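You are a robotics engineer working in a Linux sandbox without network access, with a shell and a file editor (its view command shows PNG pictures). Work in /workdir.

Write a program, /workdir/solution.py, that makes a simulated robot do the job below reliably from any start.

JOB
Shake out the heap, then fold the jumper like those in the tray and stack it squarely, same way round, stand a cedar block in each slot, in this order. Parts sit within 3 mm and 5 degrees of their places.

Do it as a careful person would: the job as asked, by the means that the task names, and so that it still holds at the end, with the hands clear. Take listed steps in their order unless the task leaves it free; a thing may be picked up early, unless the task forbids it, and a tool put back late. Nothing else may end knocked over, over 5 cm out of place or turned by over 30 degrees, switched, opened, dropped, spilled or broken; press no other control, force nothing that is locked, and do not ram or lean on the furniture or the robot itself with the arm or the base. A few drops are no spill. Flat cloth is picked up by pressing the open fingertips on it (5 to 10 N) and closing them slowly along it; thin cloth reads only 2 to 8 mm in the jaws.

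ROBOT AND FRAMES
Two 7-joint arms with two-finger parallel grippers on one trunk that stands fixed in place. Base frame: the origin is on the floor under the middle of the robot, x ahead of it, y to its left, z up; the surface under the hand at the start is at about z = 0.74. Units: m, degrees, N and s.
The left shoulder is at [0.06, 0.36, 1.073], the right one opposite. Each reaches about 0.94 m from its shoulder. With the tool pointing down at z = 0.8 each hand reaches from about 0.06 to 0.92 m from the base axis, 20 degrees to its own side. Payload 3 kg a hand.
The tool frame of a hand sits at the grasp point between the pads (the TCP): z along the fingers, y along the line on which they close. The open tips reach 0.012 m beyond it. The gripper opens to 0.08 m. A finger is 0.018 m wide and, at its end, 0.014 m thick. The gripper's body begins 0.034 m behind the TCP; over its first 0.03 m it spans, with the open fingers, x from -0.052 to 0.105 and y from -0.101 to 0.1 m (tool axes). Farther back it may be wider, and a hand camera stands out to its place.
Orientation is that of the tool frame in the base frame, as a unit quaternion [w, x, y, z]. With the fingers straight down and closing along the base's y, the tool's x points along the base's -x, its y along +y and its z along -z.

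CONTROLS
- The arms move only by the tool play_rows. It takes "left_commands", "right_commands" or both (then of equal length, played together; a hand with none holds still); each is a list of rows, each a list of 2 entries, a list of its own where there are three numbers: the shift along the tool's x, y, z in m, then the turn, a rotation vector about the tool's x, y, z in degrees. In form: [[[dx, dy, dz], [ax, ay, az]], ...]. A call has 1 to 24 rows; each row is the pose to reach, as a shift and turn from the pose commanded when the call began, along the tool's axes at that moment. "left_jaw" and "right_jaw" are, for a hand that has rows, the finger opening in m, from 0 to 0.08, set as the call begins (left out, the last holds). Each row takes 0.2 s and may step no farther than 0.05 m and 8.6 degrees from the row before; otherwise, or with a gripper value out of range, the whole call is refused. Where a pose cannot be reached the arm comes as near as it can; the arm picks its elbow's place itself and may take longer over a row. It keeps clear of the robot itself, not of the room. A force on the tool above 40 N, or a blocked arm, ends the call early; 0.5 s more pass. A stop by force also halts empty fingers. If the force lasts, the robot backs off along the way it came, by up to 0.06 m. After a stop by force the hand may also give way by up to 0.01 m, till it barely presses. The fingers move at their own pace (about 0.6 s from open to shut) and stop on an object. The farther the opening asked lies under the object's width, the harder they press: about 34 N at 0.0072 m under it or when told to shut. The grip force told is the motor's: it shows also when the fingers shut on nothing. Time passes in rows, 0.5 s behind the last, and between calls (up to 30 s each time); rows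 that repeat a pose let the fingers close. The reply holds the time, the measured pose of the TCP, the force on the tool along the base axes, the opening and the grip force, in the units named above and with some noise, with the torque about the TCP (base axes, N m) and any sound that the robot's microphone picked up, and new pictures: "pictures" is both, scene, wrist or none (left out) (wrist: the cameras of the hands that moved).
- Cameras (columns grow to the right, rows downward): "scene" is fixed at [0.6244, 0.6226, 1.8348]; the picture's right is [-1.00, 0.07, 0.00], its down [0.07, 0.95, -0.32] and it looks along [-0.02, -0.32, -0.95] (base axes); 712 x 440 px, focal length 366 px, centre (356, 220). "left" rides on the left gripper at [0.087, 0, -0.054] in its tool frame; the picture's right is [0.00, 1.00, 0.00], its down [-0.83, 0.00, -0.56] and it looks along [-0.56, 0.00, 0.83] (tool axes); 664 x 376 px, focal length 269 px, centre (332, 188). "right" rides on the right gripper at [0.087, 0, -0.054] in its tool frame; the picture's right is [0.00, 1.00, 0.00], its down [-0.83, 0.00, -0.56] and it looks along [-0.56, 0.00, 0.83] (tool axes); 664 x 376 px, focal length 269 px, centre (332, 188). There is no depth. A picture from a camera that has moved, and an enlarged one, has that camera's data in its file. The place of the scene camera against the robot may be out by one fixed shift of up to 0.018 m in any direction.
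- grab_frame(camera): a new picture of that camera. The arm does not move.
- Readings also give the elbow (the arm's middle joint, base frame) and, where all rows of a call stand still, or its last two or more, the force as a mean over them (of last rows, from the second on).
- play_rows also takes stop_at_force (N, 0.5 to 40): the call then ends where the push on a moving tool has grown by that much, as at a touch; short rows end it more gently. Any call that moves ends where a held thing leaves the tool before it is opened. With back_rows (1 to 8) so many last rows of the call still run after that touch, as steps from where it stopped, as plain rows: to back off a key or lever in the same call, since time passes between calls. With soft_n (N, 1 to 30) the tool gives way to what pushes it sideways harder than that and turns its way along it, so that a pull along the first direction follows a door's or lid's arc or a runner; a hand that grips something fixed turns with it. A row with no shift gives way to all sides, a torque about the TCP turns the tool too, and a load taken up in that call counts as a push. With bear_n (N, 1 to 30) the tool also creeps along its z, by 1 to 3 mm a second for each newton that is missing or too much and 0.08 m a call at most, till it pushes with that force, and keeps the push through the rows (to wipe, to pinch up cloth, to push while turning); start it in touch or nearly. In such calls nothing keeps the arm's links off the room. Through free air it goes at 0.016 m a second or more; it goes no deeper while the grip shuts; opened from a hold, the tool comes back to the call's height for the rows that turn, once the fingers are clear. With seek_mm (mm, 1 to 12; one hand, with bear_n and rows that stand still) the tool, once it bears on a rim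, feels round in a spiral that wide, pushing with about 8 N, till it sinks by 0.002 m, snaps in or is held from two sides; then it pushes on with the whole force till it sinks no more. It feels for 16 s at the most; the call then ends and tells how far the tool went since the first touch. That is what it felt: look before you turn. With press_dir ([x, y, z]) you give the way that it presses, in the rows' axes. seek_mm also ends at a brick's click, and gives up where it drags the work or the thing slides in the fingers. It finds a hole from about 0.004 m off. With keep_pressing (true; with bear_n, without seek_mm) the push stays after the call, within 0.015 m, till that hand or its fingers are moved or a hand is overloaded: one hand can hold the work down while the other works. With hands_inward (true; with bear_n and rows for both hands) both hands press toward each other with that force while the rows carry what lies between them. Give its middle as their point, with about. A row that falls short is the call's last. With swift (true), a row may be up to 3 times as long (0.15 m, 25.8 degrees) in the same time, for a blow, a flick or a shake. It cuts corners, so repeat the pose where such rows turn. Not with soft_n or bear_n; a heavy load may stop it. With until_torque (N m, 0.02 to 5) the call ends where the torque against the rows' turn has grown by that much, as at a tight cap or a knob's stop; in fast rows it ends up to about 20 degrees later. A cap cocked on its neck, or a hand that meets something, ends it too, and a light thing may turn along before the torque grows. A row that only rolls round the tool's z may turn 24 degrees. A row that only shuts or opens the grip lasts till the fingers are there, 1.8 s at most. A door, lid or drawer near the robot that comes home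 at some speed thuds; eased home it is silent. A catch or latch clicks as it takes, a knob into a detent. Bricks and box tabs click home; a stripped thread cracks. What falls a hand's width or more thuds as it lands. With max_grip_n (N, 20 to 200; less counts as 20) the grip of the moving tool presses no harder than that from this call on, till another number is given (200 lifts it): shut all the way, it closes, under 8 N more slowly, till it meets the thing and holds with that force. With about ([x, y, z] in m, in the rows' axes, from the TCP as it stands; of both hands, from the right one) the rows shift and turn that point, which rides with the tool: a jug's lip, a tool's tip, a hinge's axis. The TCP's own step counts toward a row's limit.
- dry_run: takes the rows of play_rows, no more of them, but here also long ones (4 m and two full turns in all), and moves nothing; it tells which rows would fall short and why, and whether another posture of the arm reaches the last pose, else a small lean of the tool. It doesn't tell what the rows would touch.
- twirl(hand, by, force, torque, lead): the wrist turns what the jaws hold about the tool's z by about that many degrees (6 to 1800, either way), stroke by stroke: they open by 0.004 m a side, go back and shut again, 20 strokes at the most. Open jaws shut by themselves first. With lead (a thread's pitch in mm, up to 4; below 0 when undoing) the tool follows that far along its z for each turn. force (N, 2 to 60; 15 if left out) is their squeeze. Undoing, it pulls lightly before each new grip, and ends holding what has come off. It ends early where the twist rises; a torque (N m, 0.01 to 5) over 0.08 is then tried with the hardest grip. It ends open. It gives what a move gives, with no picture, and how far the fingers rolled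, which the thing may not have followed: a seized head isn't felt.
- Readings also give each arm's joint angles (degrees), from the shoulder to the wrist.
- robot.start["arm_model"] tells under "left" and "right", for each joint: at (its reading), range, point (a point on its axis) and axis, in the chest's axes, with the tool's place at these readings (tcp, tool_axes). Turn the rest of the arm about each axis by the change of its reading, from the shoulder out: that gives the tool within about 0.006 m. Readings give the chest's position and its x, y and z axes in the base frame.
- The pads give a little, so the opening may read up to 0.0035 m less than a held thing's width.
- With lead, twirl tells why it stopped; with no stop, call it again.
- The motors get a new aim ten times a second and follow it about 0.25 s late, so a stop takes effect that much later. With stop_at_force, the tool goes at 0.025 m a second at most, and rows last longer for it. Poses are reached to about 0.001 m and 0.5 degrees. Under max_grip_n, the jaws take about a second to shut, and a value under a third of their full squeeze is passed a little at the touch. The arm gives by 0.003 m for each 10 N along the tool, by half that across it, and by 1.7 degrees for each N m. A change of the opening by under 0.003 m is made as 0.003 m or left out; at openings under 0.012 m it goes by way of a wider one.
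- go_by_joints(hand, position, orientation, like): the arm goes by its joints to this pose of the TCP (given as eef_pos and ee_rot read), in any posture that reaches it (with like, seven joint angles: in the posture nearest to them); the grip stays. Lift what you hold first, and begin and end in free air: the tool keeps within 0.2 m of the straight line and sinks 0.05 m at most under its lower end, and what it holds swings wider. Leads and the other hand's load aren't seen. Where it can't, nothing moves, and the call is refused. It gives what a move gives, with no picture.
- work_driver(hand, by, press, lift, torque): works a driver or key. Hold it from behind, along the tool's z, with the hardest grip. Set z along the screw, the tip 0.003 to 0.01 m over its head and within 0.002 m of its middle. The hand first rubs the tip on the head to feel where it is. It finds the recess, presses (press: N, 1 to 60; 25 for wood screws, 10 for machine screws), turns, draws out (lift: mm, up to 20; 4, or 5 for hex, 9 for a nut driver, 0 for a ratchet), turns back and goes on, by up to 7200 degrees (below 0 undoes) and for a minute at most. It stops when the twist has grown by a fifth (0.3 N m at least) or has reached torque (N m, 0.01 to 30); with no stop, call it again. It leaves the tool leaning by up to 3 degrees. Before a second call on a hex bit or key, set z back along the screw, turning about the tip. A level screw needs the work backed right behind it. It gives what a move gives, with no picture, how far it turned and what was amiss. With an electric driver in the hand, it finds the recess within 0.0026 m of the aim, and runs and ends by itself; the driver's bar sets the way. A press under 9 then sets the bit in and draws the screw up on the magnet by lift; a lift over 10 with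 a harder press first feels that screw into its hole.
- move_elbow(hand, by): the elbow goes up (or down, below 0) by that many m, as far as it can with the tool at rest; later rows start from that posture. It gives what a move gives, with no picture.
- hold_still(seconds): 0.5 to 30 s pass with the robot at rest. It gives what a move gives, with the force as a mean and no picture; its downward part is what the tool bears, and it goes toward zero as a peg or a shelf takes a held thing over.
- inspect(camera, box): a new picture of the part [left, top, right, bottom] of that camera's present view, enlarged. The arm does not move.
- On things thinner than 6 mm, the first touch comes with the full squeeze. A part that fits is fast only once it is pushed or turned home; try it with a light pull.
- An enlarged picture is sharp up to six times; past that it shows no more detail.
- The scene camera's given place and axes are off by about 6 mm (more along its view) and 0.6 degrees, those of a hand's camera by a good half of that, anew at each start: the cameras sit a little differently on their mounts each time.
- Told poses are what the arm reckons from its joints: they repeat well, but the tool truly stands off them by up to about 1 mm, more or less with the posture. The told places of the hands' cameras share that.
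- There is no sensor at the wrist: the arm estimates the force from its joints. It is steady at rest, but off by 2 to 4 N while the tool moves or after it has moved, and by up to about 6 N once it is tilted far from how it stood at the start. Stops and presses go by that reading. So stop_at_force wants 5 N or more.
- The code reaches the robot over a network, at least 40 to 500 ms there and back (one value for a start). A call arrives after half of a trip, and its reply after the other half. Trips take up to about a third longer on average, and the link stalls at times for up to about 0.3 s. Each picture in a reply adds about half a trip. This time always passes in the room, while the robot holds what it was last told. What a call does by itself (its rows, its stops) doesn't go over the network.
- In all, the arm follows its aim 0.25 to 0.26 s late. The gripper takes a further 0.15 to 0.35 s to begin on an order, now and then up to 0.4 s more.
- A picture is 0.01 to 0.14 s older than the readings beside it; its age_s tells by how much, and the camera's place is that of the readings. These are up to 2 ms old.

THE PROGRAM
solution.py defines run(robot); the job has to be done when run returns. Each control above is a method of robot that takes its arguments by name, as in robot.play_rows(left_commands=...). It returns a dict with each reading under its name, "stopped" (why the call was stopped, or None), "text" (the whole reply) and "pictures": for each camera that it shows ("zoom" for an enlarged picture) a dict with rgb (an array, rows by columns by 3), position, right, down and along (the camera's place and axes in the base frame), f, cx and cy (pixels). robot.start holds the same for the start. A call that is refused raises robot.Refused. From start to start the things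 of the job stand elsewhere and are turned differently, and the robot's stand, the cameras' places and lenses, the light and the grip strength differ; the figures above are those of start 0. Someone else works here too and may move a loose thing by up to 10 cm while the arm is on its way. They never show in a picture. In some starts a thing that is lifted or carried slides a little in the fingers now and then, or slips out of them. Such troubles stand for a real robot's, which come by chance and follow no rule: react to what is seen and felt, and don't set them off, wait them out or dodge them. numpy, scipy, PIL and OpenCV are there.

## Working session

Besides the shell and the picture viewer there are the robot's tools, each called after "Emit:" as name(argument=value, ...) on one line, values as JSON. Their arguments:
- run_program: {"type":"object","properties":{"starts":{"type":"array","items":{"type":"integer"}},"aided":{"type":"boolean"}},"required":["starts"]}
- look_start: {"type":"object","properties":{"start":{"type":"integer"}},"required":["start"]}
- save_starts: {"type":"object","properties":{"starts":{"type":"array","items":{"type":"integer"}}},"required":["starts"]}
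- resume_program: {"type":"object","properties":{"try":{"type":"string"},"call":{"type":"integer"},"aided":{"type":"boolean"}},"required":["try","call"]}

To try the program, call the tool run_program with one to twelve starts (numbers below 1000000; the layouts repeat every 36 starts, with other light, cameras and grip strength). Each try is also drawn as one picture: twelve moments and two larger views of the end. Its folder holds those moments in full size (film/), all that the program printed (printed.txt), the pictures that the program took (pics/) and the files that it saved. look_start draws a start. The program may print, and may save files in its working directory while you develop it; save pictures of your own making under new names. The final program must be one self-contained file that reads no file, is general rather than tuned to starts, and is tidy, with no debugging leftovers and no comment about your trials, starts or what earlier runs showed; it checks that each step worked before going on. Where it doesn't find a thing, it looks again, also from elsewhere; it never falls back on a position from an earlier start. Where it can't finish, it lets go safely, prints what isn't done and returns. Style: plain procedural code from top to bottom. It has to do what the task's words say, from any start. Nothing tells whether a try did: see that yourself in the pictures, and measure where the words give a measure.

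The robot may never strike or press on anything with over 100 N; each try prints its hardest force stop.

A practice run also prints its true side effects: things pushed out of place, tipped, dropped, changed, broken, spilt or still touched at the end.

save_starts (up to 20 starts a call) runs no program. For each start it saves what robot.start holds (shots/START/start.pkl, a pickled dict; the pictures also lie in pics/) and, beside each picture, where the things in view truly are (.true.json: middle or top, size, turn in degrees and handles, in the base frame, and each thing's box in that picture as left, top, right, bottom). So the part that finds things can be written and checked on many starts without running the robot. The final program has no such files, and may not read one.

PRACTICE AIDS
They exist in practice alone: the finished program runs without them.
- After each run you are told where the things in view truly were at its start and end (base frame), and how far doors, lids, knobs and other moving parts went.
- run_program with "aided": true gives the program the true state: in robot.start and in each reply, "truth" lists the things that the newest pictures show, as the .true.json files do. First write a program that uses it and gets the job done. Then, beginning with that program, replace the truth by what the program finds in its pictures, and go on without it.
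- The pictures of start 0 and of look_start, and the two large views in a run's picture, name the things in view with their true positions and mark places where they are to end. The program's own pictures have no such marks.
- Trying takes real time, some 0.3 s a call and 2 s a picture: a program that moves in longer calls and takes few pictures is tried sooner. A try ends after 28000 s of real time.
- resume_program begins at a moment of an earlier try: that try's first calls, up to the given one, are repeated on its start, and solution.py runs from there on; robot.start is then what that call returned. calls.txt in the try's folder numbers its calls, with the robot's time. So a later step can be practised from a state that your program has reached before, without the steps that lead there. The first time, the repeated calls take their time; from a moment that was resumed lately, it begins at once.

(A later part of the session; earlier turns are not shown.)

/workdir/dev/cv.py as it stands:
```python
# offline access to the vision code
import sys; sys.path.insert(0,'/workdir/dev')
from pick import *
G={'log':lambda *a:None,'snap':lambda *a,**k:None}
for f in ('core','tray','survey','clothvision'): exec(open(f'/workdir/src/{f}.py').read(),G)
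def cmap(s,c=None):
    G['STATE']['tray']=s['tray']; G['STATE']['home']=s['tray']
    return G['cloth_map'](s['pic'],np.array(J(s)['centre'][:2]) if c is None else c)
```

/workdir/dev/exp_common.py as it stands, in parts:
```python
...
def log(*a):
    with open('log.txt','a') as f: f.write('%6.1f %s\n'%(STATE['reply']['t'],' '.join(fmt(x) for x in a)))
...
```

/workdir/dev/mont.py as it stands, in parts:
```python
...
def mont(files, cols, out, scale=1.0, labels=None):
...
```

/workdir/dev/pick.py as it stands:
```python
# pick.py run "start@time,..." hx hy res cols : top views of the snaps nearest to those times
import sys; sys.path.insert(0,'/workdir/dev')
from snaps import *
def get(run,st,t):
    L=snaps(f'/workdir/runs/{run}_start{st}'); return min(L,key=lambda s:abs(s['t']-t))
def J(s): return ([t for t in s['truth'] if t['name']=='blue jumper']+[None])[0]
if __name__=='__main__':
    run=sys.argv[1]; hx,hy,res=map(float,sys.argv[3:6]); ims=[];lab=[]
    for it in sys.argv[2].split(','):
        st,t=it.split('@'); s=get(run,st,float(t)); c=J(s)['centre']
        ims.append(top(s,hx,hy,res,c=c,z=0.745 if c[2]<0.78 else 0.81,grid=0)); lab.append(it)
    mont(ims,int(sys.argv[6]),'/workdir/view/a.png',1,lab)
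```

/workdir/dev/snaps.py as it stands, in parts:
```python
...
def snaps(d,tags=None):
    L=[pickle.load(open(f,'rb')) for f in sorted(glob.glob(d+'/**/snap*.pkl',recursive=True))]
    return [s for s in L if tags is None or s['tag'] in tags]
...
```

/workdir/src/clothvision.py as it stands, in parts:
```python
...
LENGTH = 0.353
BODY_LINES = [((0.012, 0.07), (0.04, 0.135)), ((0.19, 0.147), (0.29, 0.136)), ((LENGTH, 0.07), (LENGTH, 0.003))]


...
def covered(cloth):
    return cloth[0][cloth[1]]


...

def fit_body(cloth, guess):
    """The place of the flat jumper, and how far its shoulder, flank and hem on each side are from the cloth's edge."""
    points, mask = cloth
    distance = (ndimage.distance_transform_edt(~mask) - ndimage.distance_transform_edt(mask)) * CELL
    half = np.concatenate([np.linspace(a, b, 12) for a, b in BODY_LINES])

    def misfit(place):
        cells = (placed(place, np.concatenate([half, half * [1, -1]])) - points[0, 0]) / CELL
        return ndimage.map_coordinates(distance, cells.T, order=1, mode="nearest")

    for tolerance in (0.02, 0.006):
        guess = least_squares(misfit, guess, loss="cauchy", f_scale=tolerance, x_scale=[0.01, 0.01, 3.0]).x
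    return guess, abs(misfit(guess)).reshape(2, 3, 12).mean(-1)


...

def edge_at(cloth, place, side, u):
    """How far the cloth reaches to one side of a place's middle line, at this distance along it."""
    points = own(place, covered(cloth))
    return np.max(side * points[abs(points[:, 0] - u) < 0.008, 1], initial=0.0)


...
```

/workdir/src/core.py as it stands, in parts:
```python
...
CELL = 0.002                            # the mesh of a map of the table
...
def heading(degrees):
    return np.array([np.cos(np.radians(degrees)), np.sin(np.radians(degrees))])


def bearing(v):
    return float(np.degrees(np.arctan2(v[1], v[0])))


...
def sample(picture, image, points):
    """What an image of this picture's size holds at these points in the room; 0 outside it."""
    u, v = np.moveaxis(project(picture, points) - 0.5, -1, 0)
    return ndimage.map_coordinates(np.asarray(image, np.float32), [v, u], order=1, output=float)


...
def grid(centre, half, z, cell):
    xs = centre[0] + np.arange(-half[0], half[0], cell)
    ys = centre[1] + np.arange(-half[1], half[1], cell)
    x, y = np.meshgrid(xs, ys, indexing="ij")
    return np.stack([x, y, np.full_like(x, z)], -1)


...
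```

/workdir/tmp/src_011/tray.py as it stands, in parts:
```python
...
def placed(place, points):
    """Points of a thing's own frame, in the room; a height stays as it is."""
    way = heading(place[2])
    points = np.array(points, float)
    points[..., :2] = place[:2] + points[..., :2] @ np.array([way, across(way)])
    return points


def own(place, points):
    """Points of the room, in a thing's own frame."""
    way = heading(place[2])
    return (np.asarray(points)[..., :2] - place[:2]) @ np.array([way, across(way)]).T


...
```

View /workdir/view/a.png

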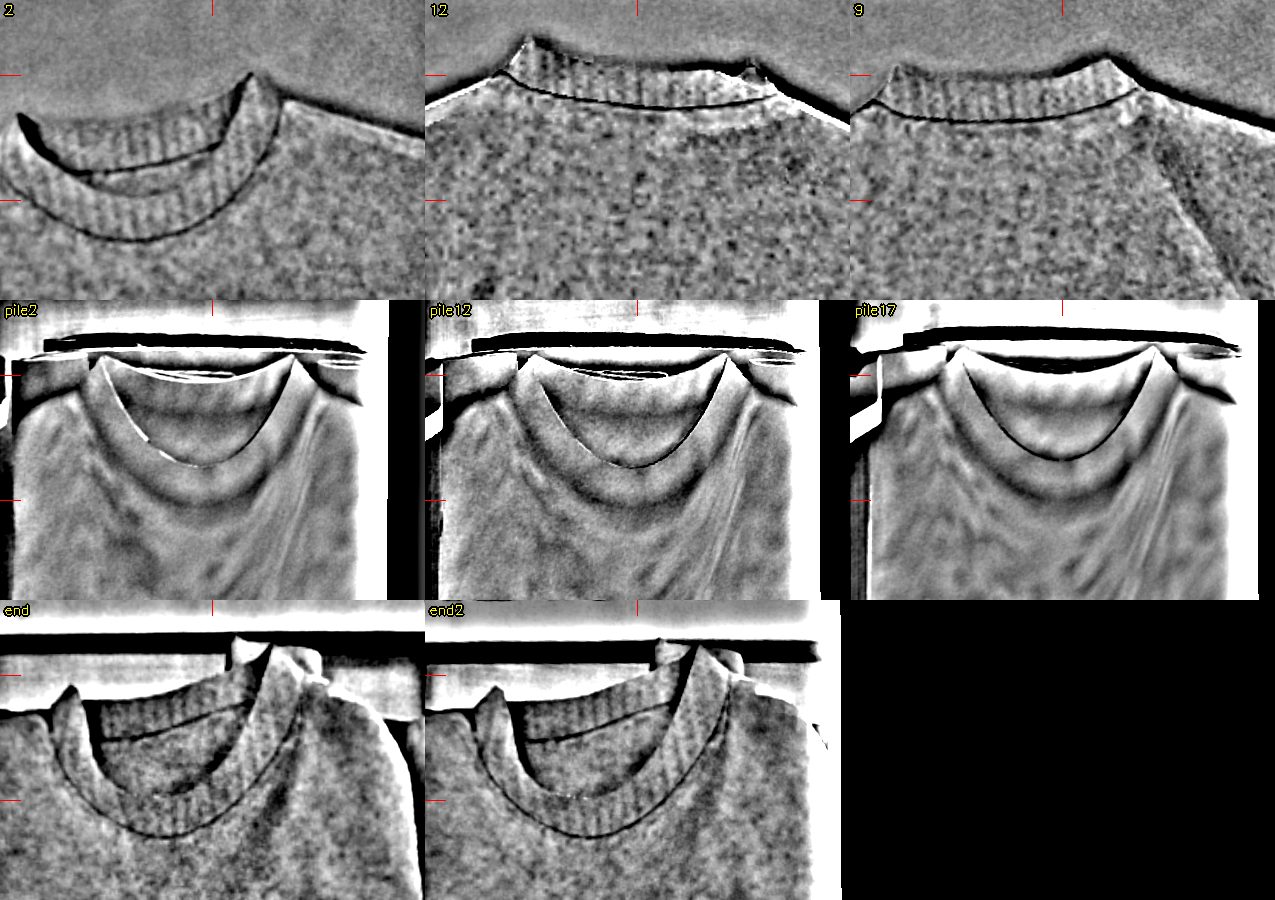

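```bash
cd /workdir && cat >> src/clothvision.py <<'E'
E
python3 - <<'E'
p='/workdir/src/clothvision.py'; t=open(p).read()
t=t.replace('''def fit_body(''','''def far_fold(cloth, place):
    """The place of the doubled jumper's fold, which is its far edge between the sleeves."""
    points = own(place, covered(cloth))
    vs = np.linspace(-0.08, 0.08, 17)
    us = [np.max(points[abs(points[:, 1] - v) < 0.003, 0], initial=0.0) for v in vs]
    slope, distance = np.polyfit(vs, us, 1)
    return np.r_[placed(place, (distance, 0.0)), place[2] - np.degrees(np.arctan(slope))]


def fit_body(''')
open(p,'w').write(t)
E
cat > tmp/t8.py <<'E'
import sys; sys.path.insert(0,'/workdir/dev')
from cv import *
ims=[];lab=[]
for st,t in (('12',105),('13',114),('21',118),('9',103),('0',120),('2',255),('22',109),('22',374),('15',100)):
    L=snaps(f'/workdir/runs/011_start{st}'); i=np.argmin([abs(s['t']-t) for s in L]); F=L[i]; A=L[i-1]
    cl=cmap(A); c=G['hem_corners'](cl); al=c['left']-c['right']; hem=np.r_[(c['left']+c['right'])/2,G['bearing'](al)-90]
    fold=G['far_fold'](cl,hem)
    M={h:G['placed'](fold,G['own'](fold,c[h])*[-1,1]) for h in c}
    turn=2*fold[2]-hem[2]; mid=(M['left']+M['right'])/2; col=mid-0.353*G['heading'](turn)
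    print(st,'hem',hem.round(3),'fold',fold.round(3),'d',np.linalg.norm(fold[:2]-hem[:2]).round(3),'turn',round(turn,1))
    cen=np.array(J(F)['centre']); hx,hy,res=0.23,0.3,0.0014
    im=top(F,hx,hy,res,c=cen,grid=0)
    px=lambda p:(int((cen[1]+hy-p[1])/res),int((cen[0]+hx-p[0])/res))
    cv2.line(im,px(mid),px(col),(0,255,255)); cv2.line(im,px(M['left']),px(M['right']),(0,255,255))
    cv2.line(im,px(G['placed'](fold,(0,0.15))),px(G['placed'](fold,(0,-0.15))),(0,0,255))
    ims.append(im); lab.append(st)
mont(ims,3,'/workdir/view/a.png',1,lab)
E
python3 tmp/t8.py
```

```text
12 hem [ 0.329  0.183 -4.648] fold [ 0.53   0.167 -3.924] d 0.202 turn -3.2
13 hem [ 0.369  0.185 -3.257] fold [ 0.574  0.173 -3.485] d 0.206 turn -3.7
21 hem [ 0.322 -0.101 -0.466] fold [ 0.524 -0.103  1.151] d 0.202 turn 2.8
9 hem [ 0.336  0.202 -5.758] fold [ 0.539  0.182 -4.871] d 0.204 turn -4.0
0 hem [ 0.299  0.39  -8.259] fold [ 0.501  0.361 -8.078] d 0.204 turn -7.9
2 hem [0.306 0.092 1.353] fold [0.511 0.097 0.368] d 0.205 turn -0.6
22 hem [ 0.337  0.201 -6.442] fold [ 0.547  0.177 -7.462] d 0.211 turn -8.5
22 hem [ 0.315  0.171 -2.237] fold [ 0.522  0.163 -1.434] d 0.207 turn -0.6
15 hem [0.316 0.188 2.748] fold [0.523 0.198 1.981] d 0.207 turn 1.2
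```

View /workdir/view/a.png

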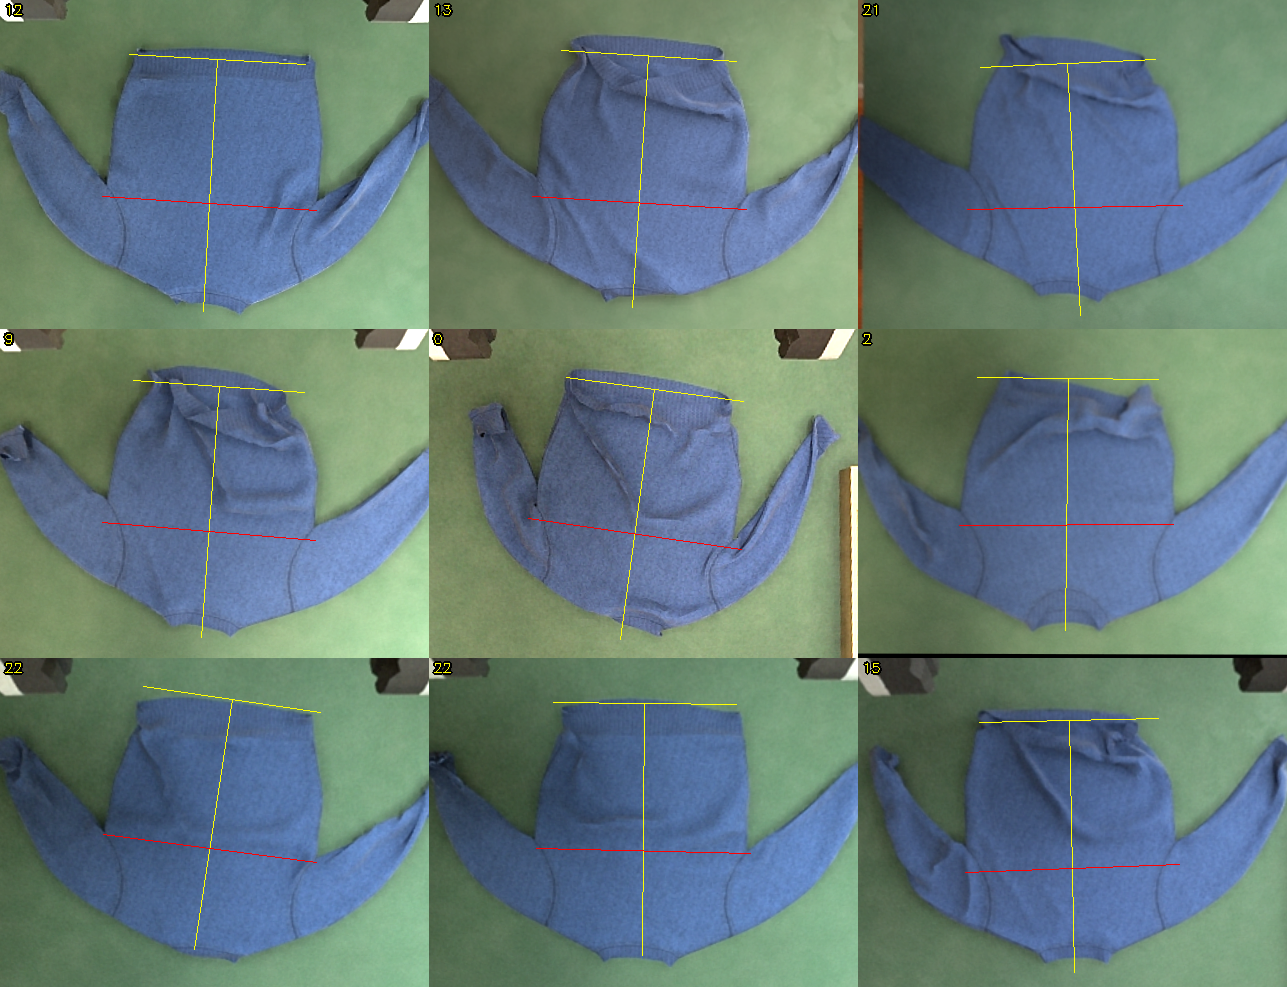

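```bash
cd /workdir && python3 - <<'E'
p='/workdir/src/clothvision.py'; t=open(p).read()
t=t.replace('''BODY_LINES = [((0.012, 0.07), (0.04, 0.135)), ((0.19, 0.147), (0.29, 0.136)), ((LENGTH, 0.07), (LENGTH, 0.003))]
''','''SHOULDER_LINE = np.linspace((0.012, 0.07), (0.04, 0.135), 12)
FLANK_LINE = np.linspace((0.185, 0.147), (0.25, 0.143), 12)
''')
a=t.index('def fit_body'); b=t.index('def edge_at')
t=t[:a]+'''def fit_lines(cloth, place, line):
    """The shift that lays a line and its mirror image on the cloth's edge, and how far each stays off it."""
    points, mask = cloth
    distance = (ndimage.distance_transform_edt(~mask) - ndimage.distance_transform_edt(mask)) * CELL
    shifts = grid((0.0, 0.0), (0.03, 0.025), 0.0, 0.001).reshape(-1, 1, 1, 3)[..., :2]
    cells = (placed(place, np.array([line, line * [1, -1]]) + shifts) - points[0, 0]) / CELL
    errors = abs(ndimage.map_coordinates(distance, np.moveaxis(cells, -1, 0), order=1, mode="nearest"))
    best = np.argmin((errors ** 2).mean((1, 2)) + 0.005 * (shifts ** 2).sum((1, 2, 3)))
    return shifts[best, 0, 0], errors[best].mean(-1)


def fit_body(cloth, guess):
    """The place of the flat jumper near a guess, and how far its shoulders and its flanks are off the cloth's edge."""
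    collar, shoulders = fit_lines(cloth, guess, SHOULDER_LINE)
    waist, flanks = fit_lines(cloth, guess, FLANK_LINE)
    turn = guess[2] + bearing((FLANK_LINE[:, 0].mean(), waist[1] - collar[1]))
    return np.r_[placed(guess, collar), turn], shoulders, flanks


def front_seam(picture, collar, z, reach):
    """How clearly the deep seam of the collar's front shows near a place, and how far from that place."""
    grey = np.log(picture["rgb"].astype(np.float32).sum(-1) + 10.0)
    shades = sample(picture, grey, placed(collar, grid((0.03, 0.0), (0.08, 0.1), z, 0.0005)))
    shades = ndimage.gaussian_filter(shades, 1.0)
    rays = heading(np.linspace(-55, 55, 45)).T[:, None]
    shifts = grid((0.0, 0.0), (reach, reach), 0.0, 0.001).reshape(-1, 3)[:, :2]
    found = []
    for radius in (0.046, 0.051, 0.056, 0.061):
        bows = rays * (radius + np.array([[-0.0025], [0.0], [0.0025]])) + [0.055 - radius, 0.0]
        rows, columns = np.moveaxis(np.rint((bows + shifts[:, None, None] + [0.05, 0.1]) / 0.0005).astype(int), -1, 0)
        inner, seam, outer = np.moveaxis(shades[rows, columns], -1, 0)
        dips = np.percentile(np.minimum(inner, outer) - seam, 35, axis=1)
        found.append((dips.max(), shifts[np.argmax(dips)]))
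    return max(found, key=lambda bow: bow[0])


'''+t[b:]
open(p,'w').write(t)
E
cat > tmp/t8.py <<'E'
import sys; sys.path.insert(0,'/workdir/dev')
from cv import *
import time
ims=[];lab=[]
for st,t in (('12',105),('13',114),('21',118),('9',103),('0',120),('2',255),('22',109),('22',374),('15',100),('17',116),('1',117),('28',106),('34',236),('17',200)):
    L=snaps(f'/workdir/runs/011_start{st}'); i=np.argmin([abs(s['t']-t) for s in L]); F=L[i]; A=L[i-1]
    cl=cmap(A); c=G['hem_corners'](cl); al=c['left']-c['right']; hem=np.r_[(c['left']+c['right'])/2,G['bearing'](al)-90]
    fold=G['far_fold'](cl,hem)
    turn=(fold[2]+hem[2])/2; g=np.r_[fold[:2]-0.138*G['heading'](turn),turn]
    cl=cmap(F); pl,sh,fl=G['fit_body'](cl,g); t0=time.time()
    seam=G['front_seam'](L[i+1]['pic'],pl,0.744,0.02) if i+1<len(L) and L[i+1]['tag']=='shake_out' else (0,0)
    print(st,t,'fold-hem',round(fold[2]-hem[2],1),'d',np.linalg.norm(fold[:2]-hem[:2]).round(3),G['own'](g,pl).round(3),round(pl[2]-g[2],1),(1000*sh).round(),(1000*fl).round(),'seam',np.round(seam[0],4),np.round(seam[1],3),round(time.time()-t0,2))
    cen=np.array(J(F)['centre']); hx,hy,res=0.22,0.22,0.0016
    im=top(F,hx,hy,res,c=cen,grid=0)
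    px=lambda p:(int((cen[1]+hy-p[1])/res),int((cen[0]+hx-p[0])/res))
    for v in (0,0.086,-0.086): cv2.line(im,px(G['placed'](pl,(0,v))),px(G['placed'](pl,(0.353,v))),(0,255,255))
    ims.append(im); lab.append(st)
for tag in ('end','end2'):
    s=snaps('/workdir/runs/011_start13',[tag])[0]; print(G['front_seam'](s['pic'],np.r_[G['placed'](s['tray'],(0.062,0.0)),180],0.815,0.03))
mont(ims,5,'/workdir/view/a.png',1,lab)
E
python3 tmp/t8.py
```

```text
12 105 fold-hem 0.7 d 0.202 [-0.001 -0.011] 1.8 [1. 3.] [2. 1.] seam -0.0046 [ 0.012 -0.003] 0.04
13 114 fold-hem -0.2 d 0.206 [ 0.005 -0.011] 2.4 [1. 1.] [1. 1.] seam -0.0101 [ 0.017 -0.009] 0.03
21 118 fold-hem 1.6 d 0.202 [ 0.016 -0.016] 4.2 [3. 2.] [1. 2.] seam -0.0036 [0.017 0.009] 0.04
9 103 fold-hem 0.9 d 0.204 [ 0.006 -0.013] 3.4 [2. 1.] [2. 2.] seam -0.0063 [-0.019 -0.004] 0.03
0 120 fold-hem 0.2 d 0.204 [ 0.012 -0.013] 4.7 [1. 3.] [7. 5.] seam -0.0078 [ 0.013 -0.001] 0.03
2 255 fold-hem -1.0 d 0.205 [-0.004 -0.006] 0.5 [2. 1.] [3. 2.] seam 0.0585 [-0.003  0.007] 0.03
22 109 fold-hem -1.0 d 0.211 [-0.011 -0.007] 1.3 [1. 2.] [3. 2.] seam 0 0 0.0
22 374 fold-hem 0.8 d 0.207 [-0.014 -0.001] 0.5 [2. 1.] [3. 2.] seam 0 0 0.0
15 100 fold-hem -0.8 d 0.207 [ 0.015 -0.007] 2.4 [1. 1.] [1. 2.] seam 0 0 0.0
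17 116 fold-hem 1.2 d 0.198 [ 0.029 -0.025] 5.0 [17.  3.] [2. 2.] seam 0 0 0.0
1 117 fold-hem -0.0 d 0.203 [ 0.029 -0.025] 7.6 [71.  8.] [6. 4.] seam -0.0074 [-0.001 -0.007] 0.03
28 106 fold-hem -0.1 d 0.205 [ 0.029 -0.025] 5.0 [49. 10.] [3. 2.] seam -0.007 [ 0.015 -0.001] 0.03
34 236 fold-hem 0.6 d 0.198 [ 0.029 -0.025] 8.1 [79. 53.] [3. 2.] seam -0.0051 [0.001 0.011] 0.03
17 200 fold-hem 0.5 d 0.203 [0.029 0.024] -5.3 [105.  94.] [5. 5.] seam -0.0047 [-0.017  0.015] 0.04
(np.float64(-0.003932985403774227), array([ 0.029, -0.021]))
(np.float64(-0.0006887401105991846), array([ 0.029, -0.021]))
```

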